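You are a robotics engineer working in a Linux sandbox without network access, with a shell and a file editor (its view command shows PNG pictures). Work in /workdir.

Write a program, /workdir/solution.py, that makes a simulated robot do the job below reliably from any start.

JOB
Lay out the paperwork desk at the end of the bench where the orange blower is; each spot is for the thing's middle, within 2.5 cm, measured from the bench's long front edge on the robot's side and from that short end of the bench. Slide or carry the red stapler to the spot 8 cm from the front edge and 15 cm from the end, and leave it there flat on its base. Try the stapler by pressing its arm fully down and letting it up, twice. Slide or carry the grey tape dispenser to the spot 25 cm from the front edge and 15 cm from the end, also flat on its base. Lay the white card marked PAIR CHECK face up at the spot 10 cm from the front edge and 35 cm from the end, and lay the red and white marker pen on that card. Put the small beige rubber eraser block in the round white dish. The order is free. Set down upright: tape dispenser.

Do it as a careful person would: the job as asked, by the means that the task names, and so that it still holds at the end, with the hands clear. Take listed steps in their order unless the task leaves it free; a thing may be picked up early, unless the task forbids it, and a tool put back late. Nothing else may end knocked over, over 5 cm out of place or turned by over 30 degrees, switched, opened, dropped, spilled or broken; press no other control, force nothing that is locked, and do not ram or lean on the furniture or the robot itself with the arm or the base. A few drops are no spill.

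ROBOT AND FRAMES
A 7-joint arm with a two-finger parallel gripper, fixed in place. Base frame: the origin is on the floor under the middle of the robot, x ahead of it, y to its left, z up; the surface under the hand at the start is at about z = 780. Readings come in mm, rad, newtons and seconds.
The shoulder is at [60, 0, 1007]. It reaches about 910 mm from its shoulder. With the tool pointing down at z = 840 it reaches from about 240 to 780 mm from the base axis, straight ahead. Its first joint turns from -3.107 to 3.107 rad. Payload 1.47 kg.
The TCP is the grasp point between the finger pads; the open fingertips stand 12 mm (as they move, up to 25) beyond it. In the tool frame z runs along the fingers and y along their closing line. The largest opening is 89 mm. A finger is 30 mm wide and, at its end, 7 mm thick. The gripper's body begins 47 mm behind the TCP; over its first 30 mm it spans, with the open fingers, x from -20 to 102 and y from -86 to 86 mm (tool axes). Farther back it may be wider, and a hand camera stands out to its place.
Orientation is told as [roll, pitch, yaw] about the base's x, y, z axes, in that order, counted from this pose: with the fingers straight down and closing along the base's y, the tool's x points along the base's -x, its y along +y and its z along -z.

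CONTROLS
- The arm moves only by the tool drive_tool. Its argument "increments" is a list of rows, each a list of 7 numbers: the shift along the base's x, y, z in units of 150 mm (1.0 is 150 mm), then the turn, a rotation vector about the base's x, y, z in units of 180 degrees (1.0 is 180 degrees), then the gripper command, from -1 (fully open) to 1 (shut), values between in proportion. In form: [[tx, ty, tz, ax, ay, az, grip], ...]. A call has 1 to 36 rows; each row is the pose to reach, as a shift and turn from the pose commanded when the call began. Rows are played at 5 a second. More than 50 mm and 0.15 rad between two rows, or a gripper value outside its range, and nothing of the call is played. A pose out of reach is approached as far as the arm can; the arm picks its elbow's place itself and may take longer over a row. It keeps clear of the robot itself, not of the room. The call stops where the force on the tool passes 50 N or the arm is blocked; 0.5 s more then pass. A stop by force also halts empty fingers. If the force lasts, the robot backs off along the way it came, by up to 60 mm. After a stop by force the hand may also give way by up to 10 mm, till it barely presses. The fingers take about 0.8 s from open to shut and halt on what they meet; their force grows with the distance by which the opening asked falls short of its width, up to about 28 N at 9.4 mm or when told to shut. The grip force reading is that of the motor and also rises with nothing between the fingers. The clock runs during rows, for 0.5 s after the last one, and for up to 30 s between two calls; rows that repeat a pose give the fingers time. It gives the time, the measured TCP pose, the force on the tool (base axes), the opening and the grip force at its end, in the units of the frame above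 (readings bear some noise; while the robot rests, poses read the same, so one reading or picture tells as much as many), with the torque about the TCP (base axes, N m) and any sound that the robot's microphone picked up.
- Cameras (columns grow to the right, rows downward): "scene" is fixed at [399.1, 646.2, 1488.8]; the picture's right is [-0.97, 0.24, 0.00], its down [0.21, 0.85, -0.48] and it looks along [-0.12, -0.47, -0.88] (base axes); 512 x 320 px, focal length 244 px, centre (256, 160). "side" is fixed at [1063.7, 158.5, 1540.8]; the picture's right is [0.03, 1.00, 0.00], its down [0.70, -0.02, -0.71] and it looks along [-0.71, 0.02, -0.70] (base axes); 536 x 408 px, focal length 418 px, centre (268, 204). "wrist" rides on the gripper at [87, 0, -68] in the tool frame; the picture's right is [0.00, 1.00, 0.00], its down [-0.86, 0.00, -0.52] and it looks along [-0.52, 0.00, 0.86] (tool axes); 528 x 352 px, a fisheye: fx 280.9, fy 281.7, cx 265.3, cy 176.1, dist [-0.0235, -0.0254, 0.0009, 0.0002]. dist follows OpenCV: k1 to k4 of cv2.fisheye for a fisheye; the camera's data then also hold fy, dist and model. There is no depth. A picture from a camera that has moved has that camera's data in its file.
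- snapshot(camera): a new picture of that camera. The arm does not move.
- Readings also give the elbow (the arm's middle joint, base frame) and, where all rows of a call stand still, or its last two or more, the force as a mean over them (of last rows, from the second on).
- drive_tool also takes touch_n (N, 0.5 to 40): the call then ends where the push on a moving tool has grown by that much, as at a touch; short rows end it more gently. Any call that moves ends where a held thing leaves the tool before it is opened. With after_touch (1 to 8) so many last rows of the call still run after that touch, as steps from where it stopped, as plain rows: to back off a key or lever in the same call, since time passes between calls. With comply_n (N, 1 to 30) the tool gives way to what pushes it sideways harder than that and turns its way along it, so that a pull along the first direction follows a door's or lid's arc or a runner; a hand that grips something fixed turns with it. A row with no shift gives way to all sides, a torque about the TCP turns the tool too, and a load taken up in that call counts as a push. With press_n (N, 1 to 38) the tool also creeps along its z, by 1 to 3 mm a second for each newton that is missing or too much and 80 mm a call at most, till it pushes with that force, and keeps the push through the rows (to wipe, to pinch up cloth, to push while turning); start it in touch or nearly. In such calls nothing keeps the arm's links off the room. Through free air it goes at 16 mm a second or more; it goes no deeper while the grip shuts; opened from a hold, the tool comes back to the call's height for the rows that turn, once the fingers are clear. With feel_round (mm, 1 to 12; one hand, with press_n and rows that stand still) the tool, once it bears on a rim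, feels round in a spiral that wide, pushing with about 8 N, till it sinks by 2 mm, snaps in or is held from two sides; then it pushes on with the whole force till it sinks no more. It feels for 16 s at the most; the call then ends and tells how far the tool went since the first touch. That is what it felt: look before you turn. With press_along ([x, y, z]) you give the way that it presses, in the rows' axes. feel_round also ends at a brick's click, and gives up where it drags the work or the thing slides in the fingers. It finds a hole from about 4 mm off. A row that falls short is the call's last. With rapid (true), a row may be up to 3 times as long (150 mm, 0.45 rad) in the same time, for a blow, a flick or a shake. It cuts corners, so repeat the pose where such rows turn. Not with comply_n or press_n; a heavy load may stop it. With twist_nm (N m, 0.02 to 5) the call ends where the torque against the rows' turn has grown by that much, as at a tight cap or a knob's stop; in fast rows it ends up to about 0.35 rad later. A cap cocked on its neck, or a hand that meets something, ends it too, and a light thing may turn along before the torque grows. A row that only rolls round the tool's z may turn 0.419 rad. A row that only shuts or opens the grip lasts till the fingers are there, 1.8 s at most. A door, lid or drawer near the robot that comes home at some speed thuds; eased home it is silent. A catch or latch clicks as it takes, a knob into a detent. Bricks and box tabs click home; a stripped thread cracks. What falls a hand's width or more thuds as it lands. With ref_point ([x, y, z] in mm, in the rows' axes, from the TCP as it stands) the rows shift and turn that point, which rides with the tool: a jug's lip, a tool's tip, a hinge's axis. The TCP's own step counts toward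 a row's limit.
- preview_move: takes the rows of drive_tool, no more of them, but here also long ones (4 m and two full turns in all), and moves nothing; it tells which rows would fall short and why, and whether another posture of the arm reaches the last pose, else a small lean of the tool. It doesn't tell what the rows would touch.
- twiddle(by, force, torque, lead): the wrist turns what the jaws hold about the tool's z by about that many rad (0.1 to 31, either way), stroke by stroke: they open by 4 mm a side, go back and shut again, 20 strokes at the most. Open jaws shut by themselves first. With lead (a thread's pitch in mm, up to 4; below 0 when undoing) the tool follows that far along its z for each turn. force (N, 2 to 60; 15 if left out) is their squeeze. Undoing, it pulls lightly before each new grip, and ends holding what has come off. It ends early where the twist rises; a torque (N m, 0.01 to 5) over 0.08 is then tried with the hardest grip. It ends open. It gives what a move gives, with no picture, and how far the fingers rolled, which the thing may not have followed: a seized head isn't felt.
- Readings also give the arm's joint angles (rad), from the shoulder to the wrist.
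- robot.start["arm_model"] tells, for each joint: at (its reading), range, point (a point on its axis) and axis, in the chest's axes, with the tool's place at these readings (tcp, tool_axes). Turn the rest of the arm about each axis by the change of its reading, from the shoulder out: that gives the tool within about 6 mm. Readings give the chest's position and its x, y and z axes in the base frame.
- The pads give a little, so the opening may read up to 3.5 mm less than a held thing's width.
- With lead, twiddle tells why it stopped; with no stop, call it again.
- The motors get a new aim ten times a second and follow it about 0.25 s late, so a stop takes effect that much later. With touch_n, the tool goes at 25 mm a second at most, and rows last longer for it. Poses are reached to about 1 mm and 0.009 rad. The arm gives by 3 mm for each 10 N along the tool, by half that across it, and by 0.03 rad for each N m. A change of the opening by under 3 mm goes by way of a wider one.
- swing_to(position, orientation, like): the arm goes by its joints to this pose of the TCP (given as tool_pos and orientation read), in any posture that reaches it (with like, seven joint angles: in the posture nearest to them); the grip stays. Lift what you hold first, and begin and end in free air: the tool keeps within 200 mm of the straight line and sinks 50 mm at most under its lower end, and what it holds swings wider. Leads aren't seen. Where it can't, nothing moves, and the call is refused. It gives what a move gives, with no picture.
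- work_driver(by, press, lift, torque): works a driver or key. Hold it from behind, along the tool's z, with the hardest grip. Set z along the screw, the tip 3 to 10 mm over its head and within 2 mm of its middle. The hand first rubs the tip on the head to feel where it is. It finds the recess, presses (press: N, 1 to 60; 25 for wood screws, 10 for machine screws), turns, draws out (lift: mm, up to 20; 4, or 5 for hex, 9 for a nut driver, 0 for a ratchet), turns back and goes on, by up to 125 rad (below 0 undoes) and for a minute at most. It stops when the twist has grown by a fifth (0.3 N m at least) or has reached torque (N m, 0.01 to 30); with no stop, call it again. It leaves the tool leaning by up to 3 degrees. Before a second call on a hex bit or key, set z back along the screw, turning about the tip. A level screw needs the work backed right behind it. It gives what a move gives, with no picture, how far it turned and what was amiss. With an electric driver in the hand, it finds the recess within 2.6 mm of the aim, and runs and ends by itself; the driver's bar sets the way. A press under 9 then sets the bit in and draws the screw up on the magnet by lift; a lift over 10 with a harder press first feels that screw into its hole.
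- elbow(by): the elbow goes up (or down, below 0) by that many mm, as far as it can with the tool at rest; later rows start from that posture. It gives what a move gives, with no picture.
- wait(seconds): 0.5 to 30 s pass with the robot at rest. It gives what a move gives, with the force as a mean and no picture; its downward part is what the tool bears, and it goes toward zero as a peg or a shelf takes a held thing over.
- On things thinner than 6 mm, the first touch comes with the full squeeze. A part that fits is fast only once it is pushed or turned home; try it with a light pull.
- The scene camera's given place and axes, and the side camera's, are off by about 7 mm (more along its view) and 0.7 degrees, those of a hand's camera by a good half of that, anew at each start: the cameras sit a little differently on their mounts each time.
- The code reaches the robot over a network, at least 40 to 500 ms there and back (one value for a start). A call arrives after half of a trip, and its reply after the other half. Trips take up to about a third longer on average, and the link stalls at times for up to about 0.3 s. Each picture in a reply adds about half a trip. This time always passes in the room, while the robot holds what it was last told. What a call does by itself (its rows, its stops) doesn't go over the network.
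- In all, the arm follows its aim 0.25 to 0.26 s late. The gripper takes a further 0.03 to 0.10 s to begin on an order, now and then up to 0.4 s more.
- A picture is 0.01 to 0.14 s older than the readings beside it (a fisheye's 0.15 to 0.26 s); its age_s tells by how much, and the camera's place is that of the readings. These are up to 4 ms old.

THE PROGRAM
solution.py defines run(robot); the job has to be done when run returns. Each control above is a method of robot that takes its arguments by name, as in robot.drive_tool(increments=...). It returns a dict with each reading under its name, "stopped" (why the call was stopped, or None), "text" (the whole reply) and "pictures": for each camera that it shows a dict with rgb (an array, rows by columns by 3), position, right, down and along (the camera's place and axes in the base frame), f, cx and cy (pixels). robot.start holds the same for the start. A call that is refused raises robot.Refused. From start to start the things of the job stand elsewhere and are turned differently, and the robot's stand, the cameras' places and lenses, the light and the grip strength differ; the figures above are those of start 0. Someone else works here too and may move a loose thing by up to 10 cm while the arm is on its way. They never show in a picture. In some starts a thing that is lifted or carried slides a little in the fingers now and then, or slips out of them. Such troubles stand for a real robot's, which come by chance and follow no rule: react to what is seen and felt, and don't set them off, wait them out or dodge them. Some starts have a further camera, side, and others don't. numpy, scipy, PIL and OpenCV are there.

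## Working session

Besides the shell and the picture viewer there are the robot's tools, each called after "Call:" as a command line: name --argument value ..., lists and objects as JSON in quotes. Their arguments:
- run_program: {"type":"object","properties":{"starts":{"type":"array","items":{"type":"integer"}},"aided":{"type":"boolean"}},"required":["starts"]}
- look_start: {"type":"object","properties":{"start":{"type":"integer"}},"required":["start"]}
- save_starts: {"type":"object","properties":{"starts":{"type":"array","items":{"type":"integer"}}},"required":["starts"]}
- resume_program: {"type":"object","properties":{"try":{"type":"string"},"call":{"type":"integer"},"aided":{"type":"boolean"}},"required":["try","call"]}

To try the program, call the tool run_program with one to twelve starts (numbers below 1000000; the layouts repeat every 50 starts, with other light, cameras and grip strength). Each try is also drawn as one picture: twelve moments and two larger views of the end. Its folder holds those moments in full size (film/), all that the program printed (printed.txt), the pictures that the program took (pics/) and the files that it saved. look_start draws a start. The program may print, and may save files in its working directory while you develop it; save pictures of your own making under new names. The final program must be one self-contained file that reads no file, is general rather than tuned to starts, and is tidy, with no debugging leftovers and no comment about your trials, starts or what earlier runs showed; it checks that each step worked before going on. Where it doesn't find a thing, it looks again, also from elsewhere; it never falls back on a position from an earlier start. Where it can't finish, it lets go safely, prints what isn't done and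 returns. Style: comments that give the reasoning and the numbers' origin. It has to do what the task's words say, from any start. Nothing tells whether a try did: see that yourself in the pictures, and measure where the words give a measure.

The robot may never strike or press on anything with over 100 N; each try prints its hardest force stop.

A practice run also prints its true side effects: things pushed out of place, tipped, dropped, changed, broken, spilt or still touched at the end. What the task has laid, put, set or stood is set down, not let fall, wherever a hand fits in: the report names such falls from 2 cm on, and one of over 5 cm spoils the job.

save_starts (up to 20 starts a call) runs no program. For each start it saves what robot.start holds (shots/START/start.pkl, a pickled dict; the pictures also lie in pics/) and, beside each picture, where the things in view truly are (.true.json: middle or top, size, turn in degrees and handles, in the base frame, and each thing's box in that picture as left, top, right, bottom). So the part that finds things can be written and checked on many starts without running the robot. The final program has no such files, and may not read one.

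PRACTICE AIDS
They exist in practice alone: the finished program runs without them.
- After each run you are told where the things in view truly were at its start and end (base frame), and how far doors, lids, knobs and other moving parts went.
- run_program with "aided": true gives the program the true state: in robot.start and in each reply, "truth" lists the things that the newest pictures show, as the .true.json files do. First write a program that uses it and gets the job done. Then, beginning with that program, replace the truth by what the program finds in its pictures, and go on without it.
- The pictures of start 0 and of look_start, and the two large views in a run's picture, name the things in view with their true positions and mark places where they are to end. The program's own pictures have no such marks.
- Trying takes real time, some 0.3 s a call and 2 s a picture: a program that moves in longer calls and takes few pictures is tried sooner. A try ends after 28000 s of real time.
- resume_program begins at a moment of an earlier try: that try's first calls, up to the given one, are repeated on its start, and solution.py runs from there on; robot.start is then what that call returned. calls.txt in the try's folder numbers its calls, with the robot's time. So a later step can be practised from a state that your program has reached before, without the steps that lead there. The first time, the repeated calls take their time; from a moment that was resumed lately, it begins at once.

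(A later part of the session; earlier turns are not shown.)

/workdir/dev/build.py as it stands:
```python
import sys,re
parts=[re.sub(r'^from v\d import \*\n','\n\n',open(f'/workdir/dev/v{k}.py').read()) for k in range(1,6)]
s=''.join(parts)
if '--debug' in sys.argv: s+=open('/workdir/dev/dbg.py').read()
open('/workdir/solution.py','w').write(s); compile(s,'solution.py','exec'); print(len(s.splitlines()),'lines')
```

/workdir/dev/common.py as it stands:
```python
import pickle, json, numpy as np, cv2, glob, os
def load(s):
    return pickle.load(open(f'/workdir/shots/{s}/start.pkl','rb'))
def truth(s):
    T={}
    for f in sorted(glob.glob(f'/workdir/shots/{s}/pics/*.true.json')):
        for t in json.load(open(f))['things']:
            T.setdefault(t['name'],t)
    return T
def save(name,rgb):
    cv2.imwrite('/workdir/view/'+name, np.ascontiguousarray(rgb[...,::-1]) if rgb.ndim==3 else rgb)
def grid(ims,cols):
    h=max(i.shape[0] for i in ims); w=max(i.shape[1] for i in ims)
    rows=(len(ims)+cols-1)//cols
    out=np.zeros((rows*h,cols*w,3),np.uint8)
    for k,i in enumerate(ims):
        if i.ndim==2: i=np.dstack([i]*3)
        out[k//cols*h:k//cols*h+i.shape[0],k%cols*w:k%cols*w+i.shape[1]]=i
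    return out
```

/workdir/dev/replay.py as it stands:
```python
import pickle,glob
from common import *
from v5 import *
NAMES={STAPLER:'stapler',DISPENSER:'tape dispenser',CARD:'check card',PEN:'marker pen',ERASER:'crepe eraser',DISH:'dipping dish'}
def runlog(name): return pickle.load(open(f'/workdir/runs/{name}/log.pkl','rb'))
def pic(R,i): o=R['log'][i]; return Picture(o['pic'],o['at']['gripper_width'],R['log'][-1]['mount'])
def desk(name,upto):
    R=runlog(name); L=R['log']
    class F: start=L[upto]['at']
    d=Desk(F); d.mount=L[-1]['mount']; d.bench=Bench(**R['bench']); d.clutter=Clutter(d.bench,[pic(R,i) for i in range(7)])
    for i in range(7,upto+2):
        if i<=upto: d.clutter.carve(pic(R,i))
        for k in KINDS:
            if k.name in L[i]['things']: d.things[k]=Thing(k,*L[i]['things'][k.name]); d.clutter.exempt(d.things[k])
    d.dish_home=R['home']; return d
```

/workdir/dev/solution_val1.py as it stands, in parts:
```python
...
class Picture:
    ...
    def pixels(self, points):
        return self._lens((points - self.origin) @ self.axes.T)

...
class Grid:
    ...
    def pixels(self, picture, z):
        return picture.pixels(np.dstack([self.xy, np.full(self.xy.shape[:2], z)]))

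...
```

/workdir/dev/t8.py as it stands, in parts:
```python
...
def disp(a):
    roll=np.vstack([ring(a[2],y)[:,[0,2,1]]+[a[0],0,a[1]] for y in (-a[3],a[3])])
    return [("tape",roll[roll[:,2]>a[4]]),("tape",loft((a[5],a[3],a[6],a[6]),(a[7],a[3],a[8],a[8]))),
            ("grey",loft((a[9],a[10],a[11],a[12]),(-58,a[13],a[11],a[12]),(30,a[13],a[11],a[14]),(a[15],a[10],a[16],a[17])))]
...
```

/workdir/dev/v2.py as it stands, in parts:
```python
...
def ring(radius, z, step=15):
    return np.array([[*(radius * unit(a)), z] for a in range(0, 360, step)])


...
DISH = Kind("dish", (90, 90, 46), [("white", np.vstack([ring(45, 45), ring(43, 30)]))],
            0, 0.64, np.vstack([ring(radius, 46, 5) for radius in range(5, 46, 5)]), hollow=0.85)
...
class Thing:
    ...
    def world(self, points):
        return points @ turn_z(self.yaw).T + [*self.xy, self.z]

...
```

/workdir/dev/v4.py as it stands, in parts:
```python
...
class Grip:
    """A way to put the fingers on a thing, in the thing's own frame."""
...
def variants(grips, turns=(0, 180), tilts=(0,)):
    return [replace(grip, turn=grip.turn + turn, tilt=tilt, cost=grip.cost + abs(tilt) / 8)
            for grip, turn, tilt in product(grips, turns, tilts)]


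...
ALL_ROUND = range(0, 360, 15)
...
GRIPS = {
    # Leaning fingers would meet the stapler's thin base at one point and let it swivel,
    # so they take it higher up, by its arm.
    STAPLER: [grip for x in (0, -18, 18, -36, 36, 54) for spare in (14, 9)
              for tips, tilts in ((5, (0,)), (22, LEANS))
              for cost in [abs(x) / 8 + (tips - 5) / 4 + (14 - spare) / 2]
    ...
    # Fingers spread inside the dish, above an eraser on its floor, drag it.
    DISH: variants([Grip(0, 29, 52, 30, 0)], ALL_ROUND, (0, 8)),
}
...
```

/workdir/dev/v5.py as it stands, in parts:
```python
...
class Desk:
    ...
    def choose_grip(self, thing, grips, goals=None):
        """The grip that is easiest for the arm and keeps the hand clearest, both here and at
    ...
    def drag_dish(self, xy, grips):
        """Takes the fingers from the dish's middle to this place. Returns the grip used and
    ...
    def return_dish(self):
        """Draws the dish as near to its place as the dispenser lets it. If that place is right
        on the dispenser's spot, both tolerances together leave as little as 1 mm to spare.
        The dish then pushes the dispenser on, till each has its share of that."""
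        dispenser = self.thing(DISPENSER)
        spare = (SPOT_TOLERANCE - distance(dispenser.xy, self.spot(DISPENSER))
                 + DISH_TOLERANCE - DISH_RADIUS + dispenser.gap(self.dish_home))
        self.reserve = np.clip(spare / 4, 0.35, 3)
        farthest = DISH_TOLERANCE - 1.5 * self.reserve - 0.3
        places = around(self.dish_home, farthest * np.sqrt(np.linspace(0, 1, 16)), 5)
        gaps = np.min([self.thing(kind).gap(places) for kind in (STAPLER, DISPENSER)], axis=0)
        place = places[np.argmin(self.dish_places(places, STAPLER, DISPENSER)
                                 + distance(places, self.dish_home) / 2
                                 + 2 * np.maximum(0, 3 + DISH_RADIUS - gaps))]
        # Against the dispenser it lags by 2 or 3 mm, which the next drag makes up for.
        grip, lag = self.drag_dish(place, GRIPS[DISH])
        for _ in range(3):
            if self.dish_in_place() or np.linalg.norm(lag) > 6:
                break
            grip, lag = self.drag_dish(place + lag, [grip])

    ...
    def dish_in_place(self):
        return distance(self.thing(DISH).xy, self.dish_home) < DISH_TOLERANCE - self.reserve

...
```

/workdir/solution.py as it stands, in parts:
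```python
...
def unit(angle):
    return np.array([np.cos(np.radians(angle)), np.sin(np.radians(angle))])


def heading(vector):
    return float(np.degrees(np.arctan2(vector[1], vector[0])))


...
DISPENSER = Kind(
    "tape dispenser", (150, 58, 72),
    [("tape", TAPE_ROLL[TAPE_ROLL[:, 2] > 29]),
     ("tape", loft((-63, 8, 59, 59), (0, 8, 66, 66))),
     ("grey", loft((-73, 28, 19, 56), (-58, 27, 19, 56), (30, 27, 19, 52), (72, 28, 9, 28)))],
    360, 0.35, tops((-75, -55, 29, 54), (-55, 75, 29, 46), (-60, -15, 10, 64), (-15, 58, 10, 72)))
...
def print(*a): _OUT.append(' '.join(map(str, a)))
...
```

```bash
cd /workdir; grep -n "drag_dish\|about to\|arrange" runs/044_start46/dbg.txt | cut -c1-260; awk '/about to draw/{f=1} f' runs/044_start46/dbg.txt | head -90 | cut -c1-150; cat dev/dbg.py
```

```text
18:about to put the eraser in the dish
40:about to stand the tape dispenser on its spot
41:   arrange ([132, 242], -105, 'dish', [192, 273], 'home', [153, 251], 'gap', -6)
63:   drag_dish ('aim', np.float64(77.0), 'lag', array([-0.14, -0.11]), 'yaw', -225, 'away', np.float64(76.97), 'disp', np.float64(554.33), 'reserve', 3.0, 'home', array([392.42, 457.99]), 'dish', array([466.44, 436.91]))
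92:about to draw the dish back to its place
116:   drag_dish ('aim', np.float64(48.16), 'lag', array([-2.74,  1.2 ]), 'yaw', -180, 'away', np.float64(51.38), 'disp', np.float64(19.07), 'reserve', np.float64(1.03), 'home', array([392.42, 457.99]), 'dish', array([441.74, 443.6 ]))
147:   drag_dish ('aim', np.float64(45.2), 'lag', array([-4.56,  1.6 ]), 'yaw', -180, 'away', np.float64(50.7), 'disp', np.float64(19.07), 'reserve', np.float64(1.03), 'home', array([392.42, 457.99]), 'dish', array([441.56, 445.5 ]))
178:   drag_dish ('aim', np.float64(43.34), 'lag', array([-4.82,  1.55]), 'yaw', -180, 'away', np.float64(48.84), 'disp', np.float64(19.07), 'reserve', np.float64(1.03), 'home', array([392.42, 457.99]), 'dish', array([439.62, 445.45]))
about to draw the dish back to its place
      #84 t205 drive r19 uv[222, 289] h179.3 rpy[0, 0, -180] w88.8 F[-0.1, -0.09, -0.03] j3 0.9   
    fit[18] dish [220, 287] yaw0 s0.72 err [ 0.2 -0.3] 0 z23
      #86 t207 drive r3 uv[222, 289] h179.3 rpy[0, 0, -180] w29.9 F[0.1, 0.04, -0.1] j3 0.9   
      #87 t209 drive r4 uv[220, 288] h178.5 rpy[0, 0, 180] w29.9 F[0.06, -0.01, -0.26] j3 0.9   
      #88 t214 drive r21 uv[220, 287] h83.4 rpy[0, 0, 180] w29.9 F[0.15, 0.34, 0.02] j3 0.9 {'touch_n': 2.5}  
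    fit[19] dish [220, 288] yaw0 s0.57 err [ 0.9 -0.5] 0 z23
   approach ('dish', 'x=0 tips=29 width=52 opening=30 cost=0 turn=-180 tilt=0 y=0 firm=1', 'clear', 23.1)
      #90 t217 drive r13 uv[220, 287] h52.1 rpy[0, 0, 180] w29.9 F[0.13, 0.02, -0.16] j3 0.8 {'touch_n': 2.5}  
      #91 t219 drive r3 uv[220, 287] h51.9 rpy[0, 0, 180] w51.2 F[-0.21, -0.16, -0.27] j3 0.8   
      #92 t221 drive r9 uv[196, 276] h51.5 rpy[0, 0, 180] w51.6 F[2.41, -0.28, -0.4] j3 0.9 {'touch_n': 12}  
      #93 t222 drive r2 uv[196, 276] h51.5 rpy[0, 0, 180] w51.6 F[2.5, 0.3, -0.4] j3 0.9 {'touch_n': 12}  
      #94 t223 drive r2 uv[196, 276] h51.5 rpy[0, 0, 180] w51.6 F[2.7, -1.5, 0.3] j3 0.9 {'touch_n': 12}  
      #95 t224 drive r2 uv[196, 276] h51.5 rpy[0, 0, 180] w51.1 F[3.8, -0.4, -0.5] j3 0.9 {'touch_n': 12}  
      #96 t225 drive r2 uv[196, 276] h51.6 rpy[0, 0, 180] w51.4 F[3.1, -1.1, -0.2] j3 0.9 {'touch_n': 12}  
      #97 t226 drive r2 uv[196, 276] h51.6 rpy[0, 0, 180] w51.4 F[4.1, -0.6, 0.2] j3 0.9 {'touch_n': 12}  
      #98 t227 drive r2 uv[196, 276] h51.6 rpy[0, 0, 180] w51.5 F[4.2, -0.7, -0.7] j3 0.9 {'touch_n': 12}  
      #99 t228 drive r2 uv[196, 276] h51.6 rpy[0, 0, 180] w51.5 F[3.6, -0.8, -1.8] j3 0.9 {'touch_n': 12}  
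      #100 t229 drive r2 uv[195, 274] h51.8 rpy[0, 0, 180] w51.5 F[3.7, -0.7, 0.1] j3 0.9 {'touch_n': 12}  
      #101 t231 drive r3 uv[193, 274] h51.9 rpy[0, 0, 180] w29.9 F[0.89, -0.16, -0.14] j3 0.9   
      #102 t233 drive r7 uv[192, 274] h171.5 rpy[0, 0, 180] w29.9 F[-0.44, -0.4, 0.02] j3 1.0   
      #103 t237 drive r18 uv[197, 233] h197.1 rpy[0, 30, -135] w29.9 F[0.1, 0.02, 0.07] j3 1.8   
      #104 t239 drive r3 uv[197, 233] h197.1 rpy[0, 30, -135] w88.6 F[-0.02, 0.01, 0.12] j3 1.8   
    fit[20] dish [198, 276] yaw0 s0.82 err [ 0.7 -0.4] 0 z23
   drag_dish ('aim', np.float64(48.16), 'lag', array([-2.74,  1.2 ]), 'yaw', -180, 'away', np.float64(51.38), 'disp', np.float64(19.07), 'reserve', np
      #106 t244 drive r18 uv[198, 276] h170.9 rpy[0, 0, -180] w88.6 F[-0.12, -0.23, -0.27] j3 0.9   
    fit[21] dish [198, 275] yaw0 s0.66 err [ 0.5 -0.6] 0 z23
      #108 t247 drive r3 uv[198, 276] h170.9 rpy[0, 0, -180] w30.5 F[-0.05, -0.15, 0.25] j3 0.9   
      #109 t248 drive r4 uv[198, 275] h160.1 rpy[0, 0, 180] w30.5 F[0.05, 0.33, -0.09] j3 0.9   
      #110 t253 drive r18 uv[199, 276] h83.5 rpy[0, 0, 180] w30.5 F[0.02, 0.13, 0.14] j3 0.9 {'touch_n': 2.5}  
    fit[22] dish [198, 275] yaw0 s0.57 err [ 0.4 -0.9] 0 z23
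   approach ('dish', 'x=0 tips=29 width=52 opening=30 cost=0 turn=-180 tilt=0 y=0 firm=1', 'clear', 15.9)
      #112 t256 drive r13 uv[198, 275] h51.8 rpy[0, 0, -180] w30.5 F[0.02, -0.16, -0.04] j3 0.8 {'touch_n': 2.5}  
      #113 t258 drive r3 uv[198, 275] h51.7 rpy[0, 0, -180] w52.1 F[0.09, 0.2, -0.32] j3 0.8   
      #114 t259 drive r4 uv[196, 275] h52.2 rpy[0, 0, 180] w51.4 F[2.82, -1.47, -1.2] j3 0.8 {'touch_n': 12}  
      #115 t260 drive r2 uv[196, 275] h52.2 rpy[0, 0, 180] w51.4 F[2.8, -0.9, -2.2] j3 0.8 {'touch_n': 12}  
      #116 t261 drive r2 uv[196, 275] h52.2 rpy[0, 0, 180] w51.9 F[3.5, -0.8, -0.8] j3 0.8 {'touch_n': 12}  
      #117 t262 drive r2 uv[196, 275] h52.2 rpy[0, 1, 180] w51.6 F[4.5, -0.7, -1.7] j3 0.8 {'touch_n': 12}  
      #118 t263 drive r2 uv[196, 275] h52.2 rpy[0, 1, 180] w51.6 F[2.9, -1.4, 0.4] j3 0.8 {'touch_n': 12}  
      #119 t264 drive r2 uv[195, 275] h52.4 rpy[0, 1, 180] w51.6 F[3.4, -1.5, 0.4] j3 0.8 {'touch_n': 12}  
      #120 t265 drive r2 uv[195, 275] h52.3 rpy[0, 1, 180] w52.2 F[4.9, -1.4, -0.1] j3 0.8 {'touch_n': 12}  
      #121 t266 drive r2 uv[195, 275] h52.4 rpy[0, 1, 180] w52.2 F[4.0, -2.6, -0.1] j3 0.8 {'touch_n': 12}  
      #122 t267 drive r2 uv[195, 275] h52.4 rpy[0, 1, 180] w52.2 F[2.7, -2.7, -0.5] j3 0.8 {'touch_n': 12}  
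      #123 t268 drive r2 uv[194, 275] h52.3 rpy[0, 1, 180] w52.2 F[3.8, -2.4, 1.4] j3 0.8 {'touch_n': 12}  
      #124 t269 drive r2 uv[193, 275] h52.5 rpy[0, 1, 180] w51.5 F[4.5, -0.4, -1.3] j3 0.8 {'touch_n': 12}  
      #125 t270 drive r2 uv[193, 275] h52.5 rpy[0, 1, 180] w51.9 F[3.6, -2.1, -1.2] j3 0.8 {'touch_n': 12}  
      #126 t271 drive r2 uv[193, 275] h52.5 rpy[0, 1, 180] w51.9 F[3.3, -2.9, -0.4] j3 0.8 {'touch_n': 12}  
      #127 t272 drive r2 uv[192, 275] h52.7 rpy[0, 1, 180] w51.9 F[4.8, -1.9, -0.3] j3 0.8 {'touch_n': 12}  
      #128 t273 drive r2 uv[192, 275] h52.7 rpy[0, 1, 180] w51.9 F[4.2, -1.7, -0.1] j3 0.8 {'touch_n': 12}  
      #129 t275 drive r3 uv[188, 273] h52.4 rpy[0, 0, 180] w30.4 F[0.87, -0.27, 0.08] j3 0.8   
      #130 t277 drive r7 uv[188, 272] h160.4 rpy[0, 0, 180] w30.4 F[-0.07, -0.23, 0.31] j3 0.9   
      #131 t281 drive r18 uv[193, 234] h197.6 rpy[0, 30, -134] w30.4 F[-0.21, -0.16, -0.04] j3 1.8   
      #132 t283 drive r3 uv[193, 234] h197.7 rpy[0, 30, -134] w89.1 F[-0.15, 0.1, 0.04] j3 1.8   
    fit[23] eraser [197, 276] yaw133 s0.95 err [ 1.3 -0.9] 0 z16
    fit[23] dish [197, 277] yaw0 s0.85 err [ 1.6 -0.5] 0 z23
   drag_dish ('aim', np.float64(45.2), 'lag', array([-4.56,  1.6 ]), 'yaw', -180, 'away', np.float64(50.7), 'disp', np.float64(19.07), 'reserve', np.f
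      #134 t288 drive r18 uv[197, 276] h169.6 rpy[0, 0, 180] w89.1 F[0.04, -0.08, -0.22] j3 0.9   
    fit[24] dish [196, 276] yaw0 s0.65 err [ 1.2 -0.6] 0 z23
      #136 t291 drive r3 uv[197, 276] h169.5 rpy[0, 0, 180] w30.6 F[0.06, 0.04, 0.16] j3 0.9   
      #137 t292 drive r4 uv[197, 277] h160.5 rpy[0, 0, 180] w30.6 F[-0.18, 0.06, -0.14] j3 0.9   
      #138 t297 drive r18 uv[197, 275] h85.0 rpy[0, 0, -180] w30.6 F[-0.29, -0.33, 0.09] j3 0.9 {'touch_n': 2.5}  
      #139 t298 drive r3 uv[196, 278] h84.0 rpy[0, 0, 180] w30.6 F[0.14, 0.12, -0.04] j3 0.9 {'touch_n': 2.5}  
    fit[25] dish [196, 276] yaw0 s0.56 err [ 0.6 -0.8] 0 z23
   approach ('dish', 'x=0 tips=29 width=52 opening=30 cost=0 turn=-180 tilt=0 y=0 firm=1', 'clear', 15.6)
      #141 t301 drive r13 uv[197, 276] h50.8 rpy[0, 0, 180] w30.6 F[0.1, -0.38, -0.42] j3 0.8 {'touch_n': 2.5}  
      #142 t303 drive r3 uv[197, 276] h50.7 rpy[0, 0, -180] w51.5 F[-0.04, 0.12, -0.39] j3 0.8   
      #143 t304 drive r4 uv[195, 275] h51.1 rpy[0, 0, 180] w51.5 F[3.43, -0.45, -0.08] j3 0.8 {'touch_n': 12}  
      #144 t306 drive r2 uv[195, 275] h51.1 rpy[0, 0, 180] w51.5 F[3.5, -0.9, -0.6] j3 0.8 {'touch_n': 12}  
      #145 t306 drive r2 uv[195, 274] h51.5 rpy[0, 0, 180] w51.5 F[3.0, -0.7, -0.9] j3 0.8 {'touch_n': 12}  
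      #146 t308 drive r2 uv[195, 274] h51.5 rpy[0, 0, 180] w51.5 F[3.6, -1.6, -0.5] j3 0.8 {'touch_n': 12}  
      #147 t308 drive r2 uv[194, 273] h51.5 rpy[0, 0, 180] w51.5 F[4.7, -1.3, -0.9] j3 0.8 {'touch_n': 12}  
      #148 t310 drive r2 uv[194, 274] h51.5 rpy[0, 0, 180] w51.5 F[4.7, -0.9, -0.3] j3 0.8 {'touch_n': 12}  
      #149 t310 drive r2 uv[194, 274] h51.5 rpy[0, 0, 180] w51.5 F[4.2, -2.2, -0.8] j3 0.8 {'touch_n': 12}  
      #150 t312 drive r2 uv[194, 274] h51.1 rpy[0, 0, 180] w51.5 F[3.8, -2.2, 0.8] j3 0.8 {'touch_n': 12}  
      #151 t312 drive r2 uv[193, 273] h51.2 rpy[0, 0, 180] w51.5 F[4.2, -2.1, 1.0] j3 0.8 {'touch_n': 12}  
      #152 t314 drive r2 uv[192, 273] h51.6 rpy[0, 0, 180] w51.5 F[4.4, -1.9, 0.2] j3 0.8 {'touch_n': 12}  
      #153 t315 drive r2 uv[192, 273] h51.6 rpy[0, 0, 180] w51.5 F[3.1, -2.2, -0.9] j3 0.8 {'touch_n': 12}  
      #154 t316 drive r2 uv[192, 273] h51.6 rpy[0, 0, 180] w51.5 F[3.0, -3.0, 0.2] j3 0.8 {'touch_n': 12}  
      #155 t317 drive r2 uv[192, 273] h51.6 rpy[0, 0, 180] w51.5 F[3.8, -1.8, 0.1] j3 0.8 {'touch_n': 12}  
      #156 t318 drive r2 uv[191, 273] h51.6 rpy[0, 0, 180] w51.5 F[5.1, -2.2, 0.5] j3 0.8 {'touch_n': 12}  
      #157 t319 drive r2 uv[191, 273] h51.4 rpy[0, 0, 180] w51.5 F[4.8, -2.6, 0.7] j3 0.8 {'touch_n': 12}  
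      #158 t320 drive r3 uv[186, 272] h51.2 rpy[0, 0, 180] w29.8 F[0.39, -0.1, 0.09] j3 0.8   
      #159 t322 drive r7 uv[187, 271] h159.6 rpy[0, 0, 180] w29.8 F[0.1, -0.29, 0.29] j3 0.9   
      #160 t326 drive r18 uv[192, 232] h198.5 rpy[0, 30, -135] w29.8 F[-0.04, -0.26, -0.04] j3 1.2   
      #161 t328 drive r3 uv[192, 232] h198.5 rpy[0, 30, -135] w88.7 F[-0.06, 0.05, 0.16] j3 1.2   
    fit[26] dish [195, 275] yaw0 s0.85 err [ 1.6 -0.6] 0 z23
   drag_dish ('aim', np.float64(43.34), 'lag', array([-4.82,  1.55]), 'yaw', -180, 'away', np.float64(48.84), 'disp', np.float64(19.07), 'reserve', np
      #163 t332 drive r9 uv[312, 188] h198.0 rpy[0, 30, -147] w88.7 F[0.07, -0.25, -0.15] j3 0.9   
    fit[27] marker pen [322, 229] yaw159 s0.96 err [ 1.1 -1.4] 0 z9
      #165 t335 drive r11 uv[490, 145] h196.6 rpy[0, 30, -165] w88.7 F[-0.04, -0.15, 0.04] j3 0.7   


# ---- DEBUG (development only)
import pickle as _pk, time as _time
_NAMES = {'stapler': 'stapler', 'tape dispenser': 'tape dispenser', 'card': 'check card', 'marker pen': 'marker pen', 'eraser': 'crepe eraser', 'dish': 'dipping dish'}
_LOG = []; _T = {}; _D = []; _OUT = []; _T0 = {}
import builtins as _b
def print(*a): _OUT.append(' '.join(map(str, a)))
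def _uv(xy): return np.round(_D[0].bench.margins(np.array(xy[:2]))).astype(int).tolist() if _D and _D[0].bench else None
class _Spy:
    def __init__(s, r): s.r = r; s.start = r.start; s.Refused = r.Refused; s.n = 0; s.last = r.start
    def __getattr__(s, name):
        f = getattr(s.r, name)
        def call(**k):
            o = f(**k); s.n += 1
            for t in o.get('truth') or []: _T[t['name']] = t; _T0.setdefault(t['name'], t)
            if name == 'snapshot':
                _LOG.append(dict(n=s.n, pic=o['pictures']['wrist'], at=s.last, truth=o.get('truth'), mount=_D[0].mount.copy(), things={k.name: (t.xy, t.yaw, t.z) for k, t in _D[0].things.items()}))
            elif 'tool_pos' in o:
                s.last = o
                opt = {a: b for a, b in k.items() if a != 'increments'}
                print(f"      #{s.n} t{o['clock']:.0f} {name[:5]} r{len(k.get('increments', []))} uv{_uv(o['tool_pos'])} h{o['tool_pos'][2]-780:.1f} rpy{np.round(np.degrees(o['orientation'])).astype(int).tolist()} w{o['gripper_width']} F{o.get('mean force', o['force'])} j3 {o['joint angles'][2]:.1f}", opt if name[0] == 'd' and opt else '', ('TOUCH' if 'changed by as much' in (o['stopped'] or '') else 'STOP ' + o['stopped'][:110] if o['stopped'] else ''), o.get('heard') or '')
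            return o
        return call
_note = Desk.note
def _note2(self, thing):
    if thing is not None:
        t = _T.get(_NAMES[thing.kind.name]); e = ''
        if t and 'centre' in t: e = f"err {np.round(thing.xy - t['centre'][:2], 1)} {wrap(thing.yaw - t['yaw'], thing.kind.period or 1):.0f} z{t['centre'][2]-780:.0f}"
        print(f"    fit[{len(_LOG)-1}] {thing.kind.name} {_uv(thing.xy)} yaw{wrap(thing.yaw):.0f} s{thing.score:.2f}", e)
    _note(self, thing)
Desk.note = _note2
def _wrap(name, show):
    f = getattr(Desk, name)
    def g(self, *a, **k):
        r = f(self, *a, **k); print('  ', name, show(self, a, r)); return r
    setattr(Desk, name, g)
_wrap('approach', lambda s, a, r: (a[0].name, ' '.join(f'{k}={float(v):.0f}' for k, v in vars(r[1]).items()), 'clear', round(float(r[1].pose(r[0]).clearance(s.obstacles(a[0], ERASER if a[0] is DISH else None), hand_boxes(max(r[1].opening, r[1].width)))), 1)))
_wrap('arrange', lambda s, a, r: (_uv(r[0].xy), round(r[0].yaw), 'dish', _uv(r[1]), 'home', _uv(s.dish_home), 'gap', round(float(r[0].gap(r[1]) - 45))))
_wrap('drag_dish', lambda s, a, r: ('aim', round(distance(a[0], s.dish_home), 2), 'lag', r[1].round(2), 'yaw', round(r[0].turn), 'away', round(distance(s.things[DISH].xy, s.dish_home), 2), 'disp', round(distance(s.things[DISPENSER].xy, s.spot(DISPENSER)), 2), 'reserve', round(s.reserve, 2), 'home', s.dish_home.round(2), 'dish', s.things[DISH].xy.round(2)))
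_wrap('choose_shove', lambda s, a, r: (a[0].kind.name, int(r)))
_uw = Desk.unwind
def _uw2(self):
    if self.arm.wound(): print('UNWIND', self.arm.state['joint angles'])
    _uw(self)
Desk.unwind = _uw2
_wrap('free_place', lambda s, a, r: (r.kind.name, _uv(r.xy)))
_look = Desk.look
def _look2(self, wanted, held=None):
    r = _look(self, wanted, held)
    if not r: print(f'    NOT FOUND[{len(_LOG)-1}]', wanted.name)
    return r
Desk.look = _look2
_init = Desk.__init__
def _init2(self, robot): _init(self, robot); _D[:] = [self]
Desk.__init__ = _init2
_run = run
def run(robot):
    t0 = _time.process_time(); _LOG.clear(); _T.clear(); _D.clear(); _OUT.clear(); _T0.clear()
    try: _run(_Spy(robot))
    finally:
        d = _D[0]
        _pk.dump(dict(log=_LOG, bench=d.bench and vars(d.bench), home=d.dish_home), open('log.pkl', 'wb'))
        open('dbg.txt', 'w').write('\n'.join(_OUT))
        _b.print(' '.join(('NF%s%s' % (l[13:l.index(']')+1], l.split()[-1][:4]) if 'NOT F' in l else l.split()[4][:5] if l.startswith('about') else '<' + l[:60] + '>') for l in _OUT if l[0] != ' ' or 'NOT F' in l)[:500], '| STOPs', sum('STOP' in l for l in _OUT))
        if 'bench end' in _T:
            U = unit(_T['bench end']['yaw']); V = unit(_T['bench end']['yaw'] + 90); C = _T['bench end']['top'][:2] - 240 * U - 170 * V
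            c = lambda n, T=_T: np.array(T[n]['centre'][:2])
            _b.print('off:', [round(float(distance(c(_NAMES[k.name]), C + u * U + v * V)), 1) for k, (u, v) in SPOTS.items()], 'pen', round(distance(c('marker pen'), c('check card'))), 'eraser', round(distance(c('crepe eraser'), c('dipping dish'))), 'dish', round(distance(c('dipping dish'), c('dipping dish', _T0)), 1))
        _b.print('cpu', round(_time.process_time() - t0), 'pictures', len(_LOG))
```

```bash
cd /workdir/dev; cat v2.py | sed -n 95,325p
```

```text
        steep = picture.slant(line, bench.z) < 1
        good = np.isfinite(at) & steep & (picture.sample(picture.valid, pixels).min(axis=1) > 0.9)
        found[edge].extend(line[good] - at[good, None] * inward)
    if min(map(len, found)) < 10:
        return bench

    def moved(x):
        turn = turn_z(x[2])[:2, :2]
        return Bench(bench.corner + x[:2], turn @ bench.along, turn @ bench.inward, bench.z)

    def misfit(x):
        """The bright top blurs out over its end by 1 mm; its front edge is worn dark."""
        return np.concatenate([moved(x).margins(np.array(found[edge]))[:, edge] + blur
                               for edge, blur in enumerate((1.0, 0.0))])

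    return moved(least_squares(misfit, np.zeros(3), loss="cauchy", f_scale=1.0).x)


# -------------------------------------------------------------------- things


def loft(*stations):
    """Corners of a bar along x, from stations of (x, half width, low z, high z). Points
    are added between them, since the fisheye bends long straight edges."""
    stations = np.array(stations, float)
    xs = np.union1d(stations[:, 0], np.arange(stations[0, 0], stations[-1, 0], 15.0))
    width, low, high = (np.interp(xs, stations[:, 0], stations[:, k]) for k in (1, 2, 3))
    return np.vstack([np.c_[xs, side * width, z] for side in (-1, 1) for z in (low, high)])


def ring(radius, z, step=15):
    return np.array([[*(radius * unit(a)), z] for a in range(0, 360, step)])


def rod(start, end, radius):
    """A cylinder along x, with its axis 9 mm over the bench as the pen's is."""
    return np.vstack([ring(radius, x)[::2, [2, 0, 1]] + [0, 0, 9]
                      for x in np.linspace(start, end, 4)])


def tops(*blocks):
    """Points 4 mm apart on blocks of (from x, to x, half width, height)."""
    def spread(low, high):
        return np.linspace(low, high, int((high - low) / 4) + 2)
    return np.vstack([box(spread(a, b), spread(-half, half), [top]) for a, b, half, top in blocks])


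@dataclass(eq=False)
class Kind:
    """What a thing looks like, measured on wrist pictures from all sides. Its x is its
    length, with the origin on the bench under its middle."""
    name: str
    size: tuple                       # length, width, height
    parts: list                       # (colour layer, corners of a convex piece)
    period: int                       # the turn after which it looks the same; 0 if round
    sure: float                       # a fit's least score; look-alikes stay under it
    body: np.ndarray                  # points all over its top, for keeping clear of it
    hollow: float = 0.0               # share of its width, in the middle, of any colour


TAPE_ROLL = np.vstack([ring(28.5, y)[:, [0, 2, 1]] + [28, 0, 43] for y in (-8, 8)])
STAPLER = Kind(
    "stapler", (150, 38, 57),
    [("red", loft((-67, 9, 53, 55), (-62, 14.5, 50, 56), (-45, 17, 47, 56), (0, 17.5, 39, 50.5),
                  (44, 17, 30.5, 43), (67, 15, 27, 39), (72.5, 10, 31, 37)))],
    360, 0.6, tops((-75, 0, 19, 57), (0, 75, 19, 50)))
DISPENSER = Kind(
    "tape dispenser", (150, 58, 72),
    [("tape", TAPE_ROLL[TAPE_ROLL[:, 2] > 29]),
     ("tape", loft((-63, 8, 59, 59), (0, 8, 66, 66))),
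     ("grey", loft((-73, 28, 19, 56), (-58, 27, 19, 56), (30, 27, 19, 52), (72, 28, 9, 28)))],
    360, 0.35, tops((-75, -55, 29, 54), (-55, 75, 29, 46), (-60, -15, 10, 64), (-15, 58, 10, 72)))
CARD = Kind("card", (127, 76, 2), [("paper", loft((-63.5, 38, 2, 2), (63.5, 38, 2, 2)))],
            180, 0.7, tops((-63.5, 63.5, 38, 2)))
PEN = Kind("marker pen", (135, 20, 18),
           [("red", rod(23, 67, 9)), ("white", rod(-58, 21, 8)), ("red", rod(-67, -60, 8))],
           360, 0.52, tops((-67.5, 67.5, 9, 18)))
ERASER = Kind("eraser", (56, 40, 16), [("beige", loft((-28, 20, 4, 16), (28, 20, 4, 16)))],
              180, 0.56, tops((-28, 28, 20, 16)))
DISH = Kind("dish", (90, 90, 46), [("white", np.vstack([ring(45, 45), ring(43, 30)]))],
            0, 0.64, np.vstack([ring(radius, 46, 5) for radius in range(5, 46, 5)]), hollow=0.85)
KINDS = (ERASER, DISH, STAPLER, DISPENSER, CARD, PEN)


@dataclass
class Thing:
    kind: Kind
    xy: np.ndarray
    yaw: float
    z: float                          # of what it lies on
    score: float = 0.0                # share of its outline that the pictures bear out

    def world(self, points):
        return points @ turn_z(self.yaw).T + [*self.xy, self.z]

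    def body(self):
        return self.world(self.kind.body)

    def bounds(self):
        """Corners of a box round it, with 4 mm to spare."""
        length, width, height = self.kind.size
        return self.world(box(np.linspace(-1, 1, 5) * (length / 2 + 4),
                              (-width / 2 - 4, width / 2 + 4), (0, height)))

    def ahead(self, way):
        return replace(self, xy=self.xy + way * unit(self.yaw))

    def gap(self, xy):
        """Distance of places from its outline in plan; below 0 inside."""
        if not self.kind.period:
            return distance(xy, self.xy) - self.kind.size[0] / 2
        own = (xy - self.xy) @ turn_z(self.yaw)[:2, :2]
        beyond = np.abs(own) - np.array(self.kind.size[:2]) / 2
        return np.linalg.norm(np.maximum(beyond, 0), axis=-1) + np.minimum(beyond.max(axis=-1), 0)

    def gap_to(self, other):
        return self.gap(other.body()[:, :2]).min()

    def differs(self, other, by):
        """Whether its middle or its ends lie more than that far from where the other's do."""
        turn = wrap(self.yaw - other.yaw, self.kind.period) if self.kind.period else 0
        return max(distance(self.xy, other.xy), abs(np.radians(turn)) * self.kind.size[0] / 2) > by


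def outline(thing, corners, picture):
    """Points all round a piece's outline in a picture, in the thing's own frame, with the
    outward normals in pixels."""
    hull = cv2.convexHull(picture.pixels(thing.world(corners)).astype(np.float32),
                          returnPoints=False)[:, 0]
    loop = corners[np.append(hull, hull[0])]
    pixels = picture.pixels(thing.world(loop))
    sides = np.diff(pixels, axis=0)
    run = np.append(0, np.cumsum(np.linalg.norm(sides, axis=1)))
    at = np.linspace(0, run[-1], int(np.clip(run[-1] / 3, 6, 120)), endpoint=False) + 0.01
    side = sides[np.clip(np.searchsorted(run, at) - 1, 0, len(sides) - 1)]
    normals = side[:, ::-1] * [1, -1] / (np.linalg.norm(side, axis=1, keepdims=True) + 1e-9)
    return np.stack([np.interp(at, run, loop[:, k]) for k in range(3)], axis=1), normals


def fit_outline(thing, pictures):
    """Shifts and turns a guess till its outline lies on the colours' edges. The score is
    the share of the outline that does, less where a colour is missing inside it. Stretches
    that can't show, like the white pen's on the white card, count for little."""
    kind = thing.kind
    depths = kind.hollow + (1 - kind.hollow) * np.array([0.4, 0.75])[:, None, None]
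    top = thing.world(np.array([0, 0, kind.size[2]]))
    for reach in (9, 6, 4, 3):
        offsets = np.arange(-reach, reach + 0.1, 1.0)
        nudged = [replace(thing, xy=thing.xy + d[:2], yaw=thing.yaw + d[2]) for d in np.eye(3)]
        rows, profiles, shown = [], [], []
        filled = {layer: [0.0] for layer, _ in kind.parts}
        for picture in pictures:
            # Close up, several pixels count as one, as the shapes are only true to 2 mm.
            pixel = max(1.0, 220 / distance(picture.origin, top))
            share = []
            for layer, corners in kind.parts:
                points, normals = outline(thing, corners, picture)
                pixels = picture.pixels(thing.world(points))
                lines = pixels[:, None] + pixel * offsets[:, None] * normals[:, None]
                valid = picture.sample(picture.valid, lines).min(axis=1) > 0.9
                profiles.append(picture.sample(picture.layers[layer], lines)[valid])
                shifts = np.stack([picture.pixels(t.world(points)) - pixels for t in nudged], 1)
                rows.append((shifts * normals[:, None]).sum(axis=2)[valid] / pixel)
                inner = pixels.mean(axis=0) + depths * (pixels - pixels.mean(axis=0))
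                filled[layer].extend(picture.sample(picture.layers[layer], inner)[:, valid].ravel())
                share.extend(valid)
            shown.append(np.mean(share))
        rows, profiles = np.vstack(rows), np.vstack(profiles)
        gaps = crossings(profiles, offsets)
        found = np.isfinite(gaps)
        if found.sum() < 10 or max(shown) < 0.4:
            return replace(thing, score=0.0)
        rows, step = rows[found], np.zeros(3)
        for _ in range(5):            # reweighted, so that a neighbour's edge doesn't pull
            weighted = rows / (1 + ((gaps[found] - rows @ step) / (reach / 4)) ** 2)[:, None]
            step = np.linalg.solve(weighted.T @ rows + 0.05 * np.eye(3), weighted.T @ gaps[found])
        thing = replace(thing, xy=thing.xy + step[:2], yaw=thing.yaw + step[2] * bool(kind.period))
    hits = np.sum(np.abs(gaps[found] - rows @ step) < 2.0)
    blended = np.sum(profiles.min(axis=1) > 0.5) if kind is PEN else 0
    fill = min(0.6, *map(np.mean, filled.values())) / 0.6
    return replace(thing, score=fill * hits / (len(gaps) - 0.75 * blended))


def guesses(kind, pictures, z, grid, count=4):
    """The places and turns at which a thing's plan view matches the colours best."""
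    span = int(max(kind.size) / 2 / grid.step) + 6

    def stencil(plan):
        hull = cv2.convexHull(np.rint(plan + span).astype(np.int32))
        return cv2.fillConvexPoly(np.zeros((2 * span + 1,) * 2, np.float32), hull, 1.0)

    views = []
    for layer, corners in kind.parts:
        colour, seen = mosaic(grid, pictures, layer, z + np.percentile(corners[:, 2], 70))
        views.append((colour - 0.5) * seen)
    best = np.full(grid.xy.shape[:2], -9.0, np.float32)
    best_yaw = np.zeros_like(best)
    for yaw in range(0, kind.period or 1, 6 if kind is PEN else 10):
        match, area = 0.0, 0.0
        for view, (_, corners) in zip(views, kind.parts):
            plan = (corners @ turn_z(yaw).T)[:, :2] / grid.step
            inside = stencil(plan)
            around = cv2.dilate(inside, np.ones((7, 7))) - inside
            if kind.hollow:
                inside -= stencil(plan * kind.hollow)
            kernel = inside - around * inside.sum() / around.sum()
            weight = np.sqrt(inside.sum())
            match = match + cv2.filter2D(view, -1, kernel / weight, borderType=cv2.BORDER_CONSTANT)
            area += weight
        better = match / area > best
        best[better], best_yaw[better] = (match / area)[better], yaw
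    peaks = np.argwhere((best == ndimage.maximum_filter(best, size=11)) & (best > 0.25))
    peaks = sorted(map(tuple, peaks), key=lambda cell: -best[cell])[:count]
    flips = (0, 180) if kind.period == 360 else (0,)
    return [Thing(kind, grid.xy[cell], float(best_yaw[cell]) + flip, z)
            for cell in peaks for flip in flips]


def find(kind, pictures, bench, grid, known=None):
    """The best fit of a thing on the bench, or None if none is convincing. Views more than
    50 degrees off the vertical don't count. Where it was last seen, a little less will do."""
    best, best_merit = None, kind.sure
    for guess in [known] * bool(known) + guesses(kind, pictures, bench.z, grid):
        steep = [picture for picture in pictures if picture.slant(guess.xy, bench.z) < 0.9]
        steep = steep or [picture for picture in pictures if picture.slant(guess.xy, bench.z) < 1.2]
        if steep and bench.holds(guess.xy):
            fit = fit_outline(guess, steep)
            merit = fit.score + 0.12 * bool(known and not fit.differs(known, 8))
            if merit >= best_merit:
                best, best_merit = fit, merit
    return best
```

```bash
cd /workdir/dev; python pic.py 044_start46 7 26; cat pic.py
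```

```text
import sys,pickle,glob
from common import *
from v5 import *
def runlog(name): return pickle.load(open(glob.glob(f'/workdir/runs/{name}')[0]+'/log.pkl','rb'))
def draw(o,things=None):
    p=Picture(o['pic'],o['at']['gripper_width'],o['mount']); r=o['pic']['rgb'].copy()
    return r,p
if __name__=='__main__':
    ims=[]
    for a in sys.argv[1:]:
        if '_' in a: L=runlog(a)['log']; continue
        r,p=draw(L[int(a)]); cv2.putText(r,a,(5,20),0,.6,(255,255,0)); ims.append(r)
    save('a.png',grid(ims,min(3,len(ims))))
```

```bash
cd /workdir/dev; cat > t51.py <<'E'
from replay import *
import sys
ims=[]
for name,idx in (('044_start46',7),('044_start46',26),('044_start45',7),('044_start45',23)):
    R=runlog(name); L=R['log']; p=pic(R,idx)
    th=Thing(DISH,*L[min(idx+1,len(L)-1)]['things']['dish']) 
    c=p.pixels(th.world(np.array([[0,0,45.]])))[0].astype(int)
    im=L[idx]['pic']['rgb']; S=4; w=70
    x0,y0=c[0]-w,c[1]-w
    crop=cv2.resize(im[y0:y0+2*w,x0:x0+2*w],None,fx=S,fy=S,interpolation=cv2.INTER_CUBIC)
    lay=cv2.resize((np.clip(p.layers['white'],0,1)[y0:y0+2*w,x0:x0+2*w]*255).astype(np.uint8),None,fx=S,fy=S,interpolation=cv2.INTER_LINEAR)
    lay=np.dstack([lay]*3).copy()
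    for q in p.pixels(th.world(ring(45,45,5))):
        for t in (crop,lay): cv2.circle(t,tuple(((q-[x0,y0]+.5)*S-.5).round().astype(int)),1,(255,0,0),-1)
    ims+= [crop,lay]
save('a.png',grid([cv2.resize(i,None,fx=.75,fy=.75) for i in ims],4))
E
python t51.py
```

```text
(no output)
```

View /workdir/dev/view/a.png

```text
The path /workdir/dev/view/a.png does not exist. Please provide a valid path.
```

```bash
cd /workdir/dev; cat common.py; ls -la /workdir/view/a.png
```

```text
import pickle, json, numpy as np, cv2, glob, os
def load(s):
    return pickle.load(open(f'/workdir/shots/{s}/start.pkl','rb'))
def truth(s):
    T={}
    for f in sorted(glob.glob(f'/workdir/shots/{s}/pics/*.true.json')):
        for t in json.load(open(f))['things']:
            T.setdefault(t['name'],t)
    return T
def save(name,rgb):
    cv2.imwrite('/workdir/view/'+name, np.ascontiguousarray(rgb[...,::-1]) if rgb.ndim==3 else rgb)
def grid(ims,cols):
    h=max(i.shape[0] for i in ims); w=max(i.shape[1] for i in ims)
    rows=(len(ims)+cols-1)//cols
    out=np.zeros((rows*h,cols*w,3),np.uint8)
    for k,i in enumerate(ims):
        if i.ndim==2: i=np.dstack([i]*3)
        out[k//cols*h:k//cols*h+i.shape[0],k%cols*w:k%cols*w+i.shape[1]]=i
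    return out
-rw-r--r-- 1 agent agent 907397 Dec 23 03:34 /workdir/view/a.png
```

View /workdir/view/a.png

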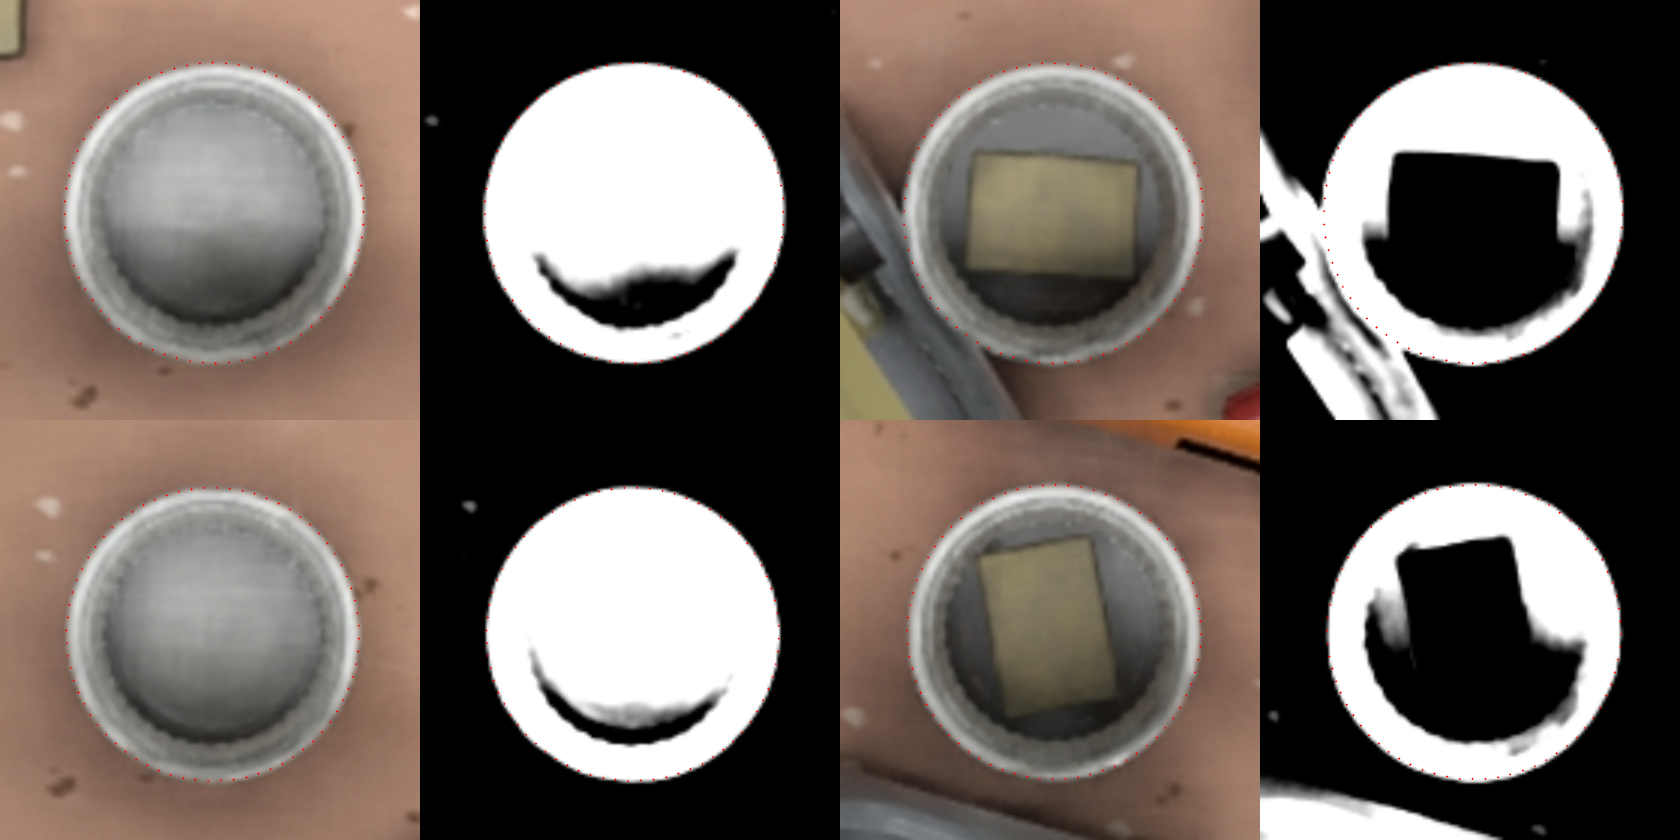

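```bash
cd /workdir/dev; python - <<'E'
import re
s=open('v4.py').read()
s=s.replace("DISH: variants([Grip(0, 29, 52, 30, 0)], ALL_ROUND, (0, 8)),","DISH: variants([Grip(0, 29, 52, 30, 0)], ALL_ROUND, (0, 8, -8, 16, -16)),")
open('v4.py','w').write(s)
s=open('v5.py').read()
s=s.replace("""        # Against the dispenser it lags by 2 or 3 mm, which the next drag makes up for.
        grip, lag = self.drag_dish(place, GRIPS[DISH])
        for _ in range(3):
            if self.dish_in_place() or np.linalg.norm(lag) > 6:""","""        # Against the dispenser it lags by up to 5 mm, which the next drag makes up for.
        grip, lag = self.drag_dish(place, GRIPS[DISH])
        for _ in range(4):
            if self.dish_in_place() or np.linalg.norm(lag) > 8:""")
open('v5.py','w').write(s)
E
cat > mk_red.sh <<'E'
cd /workdir/dev; python build.py --debug
cat >> /workdir/solution.py <<'F'
_steps = Desk.steps
Desk.steps = lambda self: [s for s in _steps(self) if 'dish' in s[0] or 'tape' in s[0]]
F
E
sh mk_red.sh; cat > t52.py <<'E'
from replay import *
import time
d=desk('044_start45',18); dish=d.things[DISH]; disp=d.things[DISPENSER]
goal=replace(dish,xy=d.dish_home+48.5*unit(heading(d.dish_home-disp.xy)))
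t=time.time(); print(d.choose_grip(dish,GRIPS[DISH],lambda:[goal]),time.time()-t)
d=desk('044_start45',12); 
t=time.time(); print(d.choose_grip(d.things[DISH],GRIPS[DISH],lambda:[dish]),time.time()-t)
E
python t52.py
```

```text
1861 lines
(Grip(x=0, tips=29, width=52, opening=30, cost=2.0, turn=np.float64(14.999999999999972), tilt=-16, y=0.0, firm=True), np.float64(13.051698938379644)) 0.5844979286193848
(Grip(x=0, tips=29, width=52, opening=30, cost=2.0, turn=np.float64(2.842170943040401e-14), tilt=-16, y=0.0, firm=True), np.float64(53.95655511833489)) 0.44385838508605957
```

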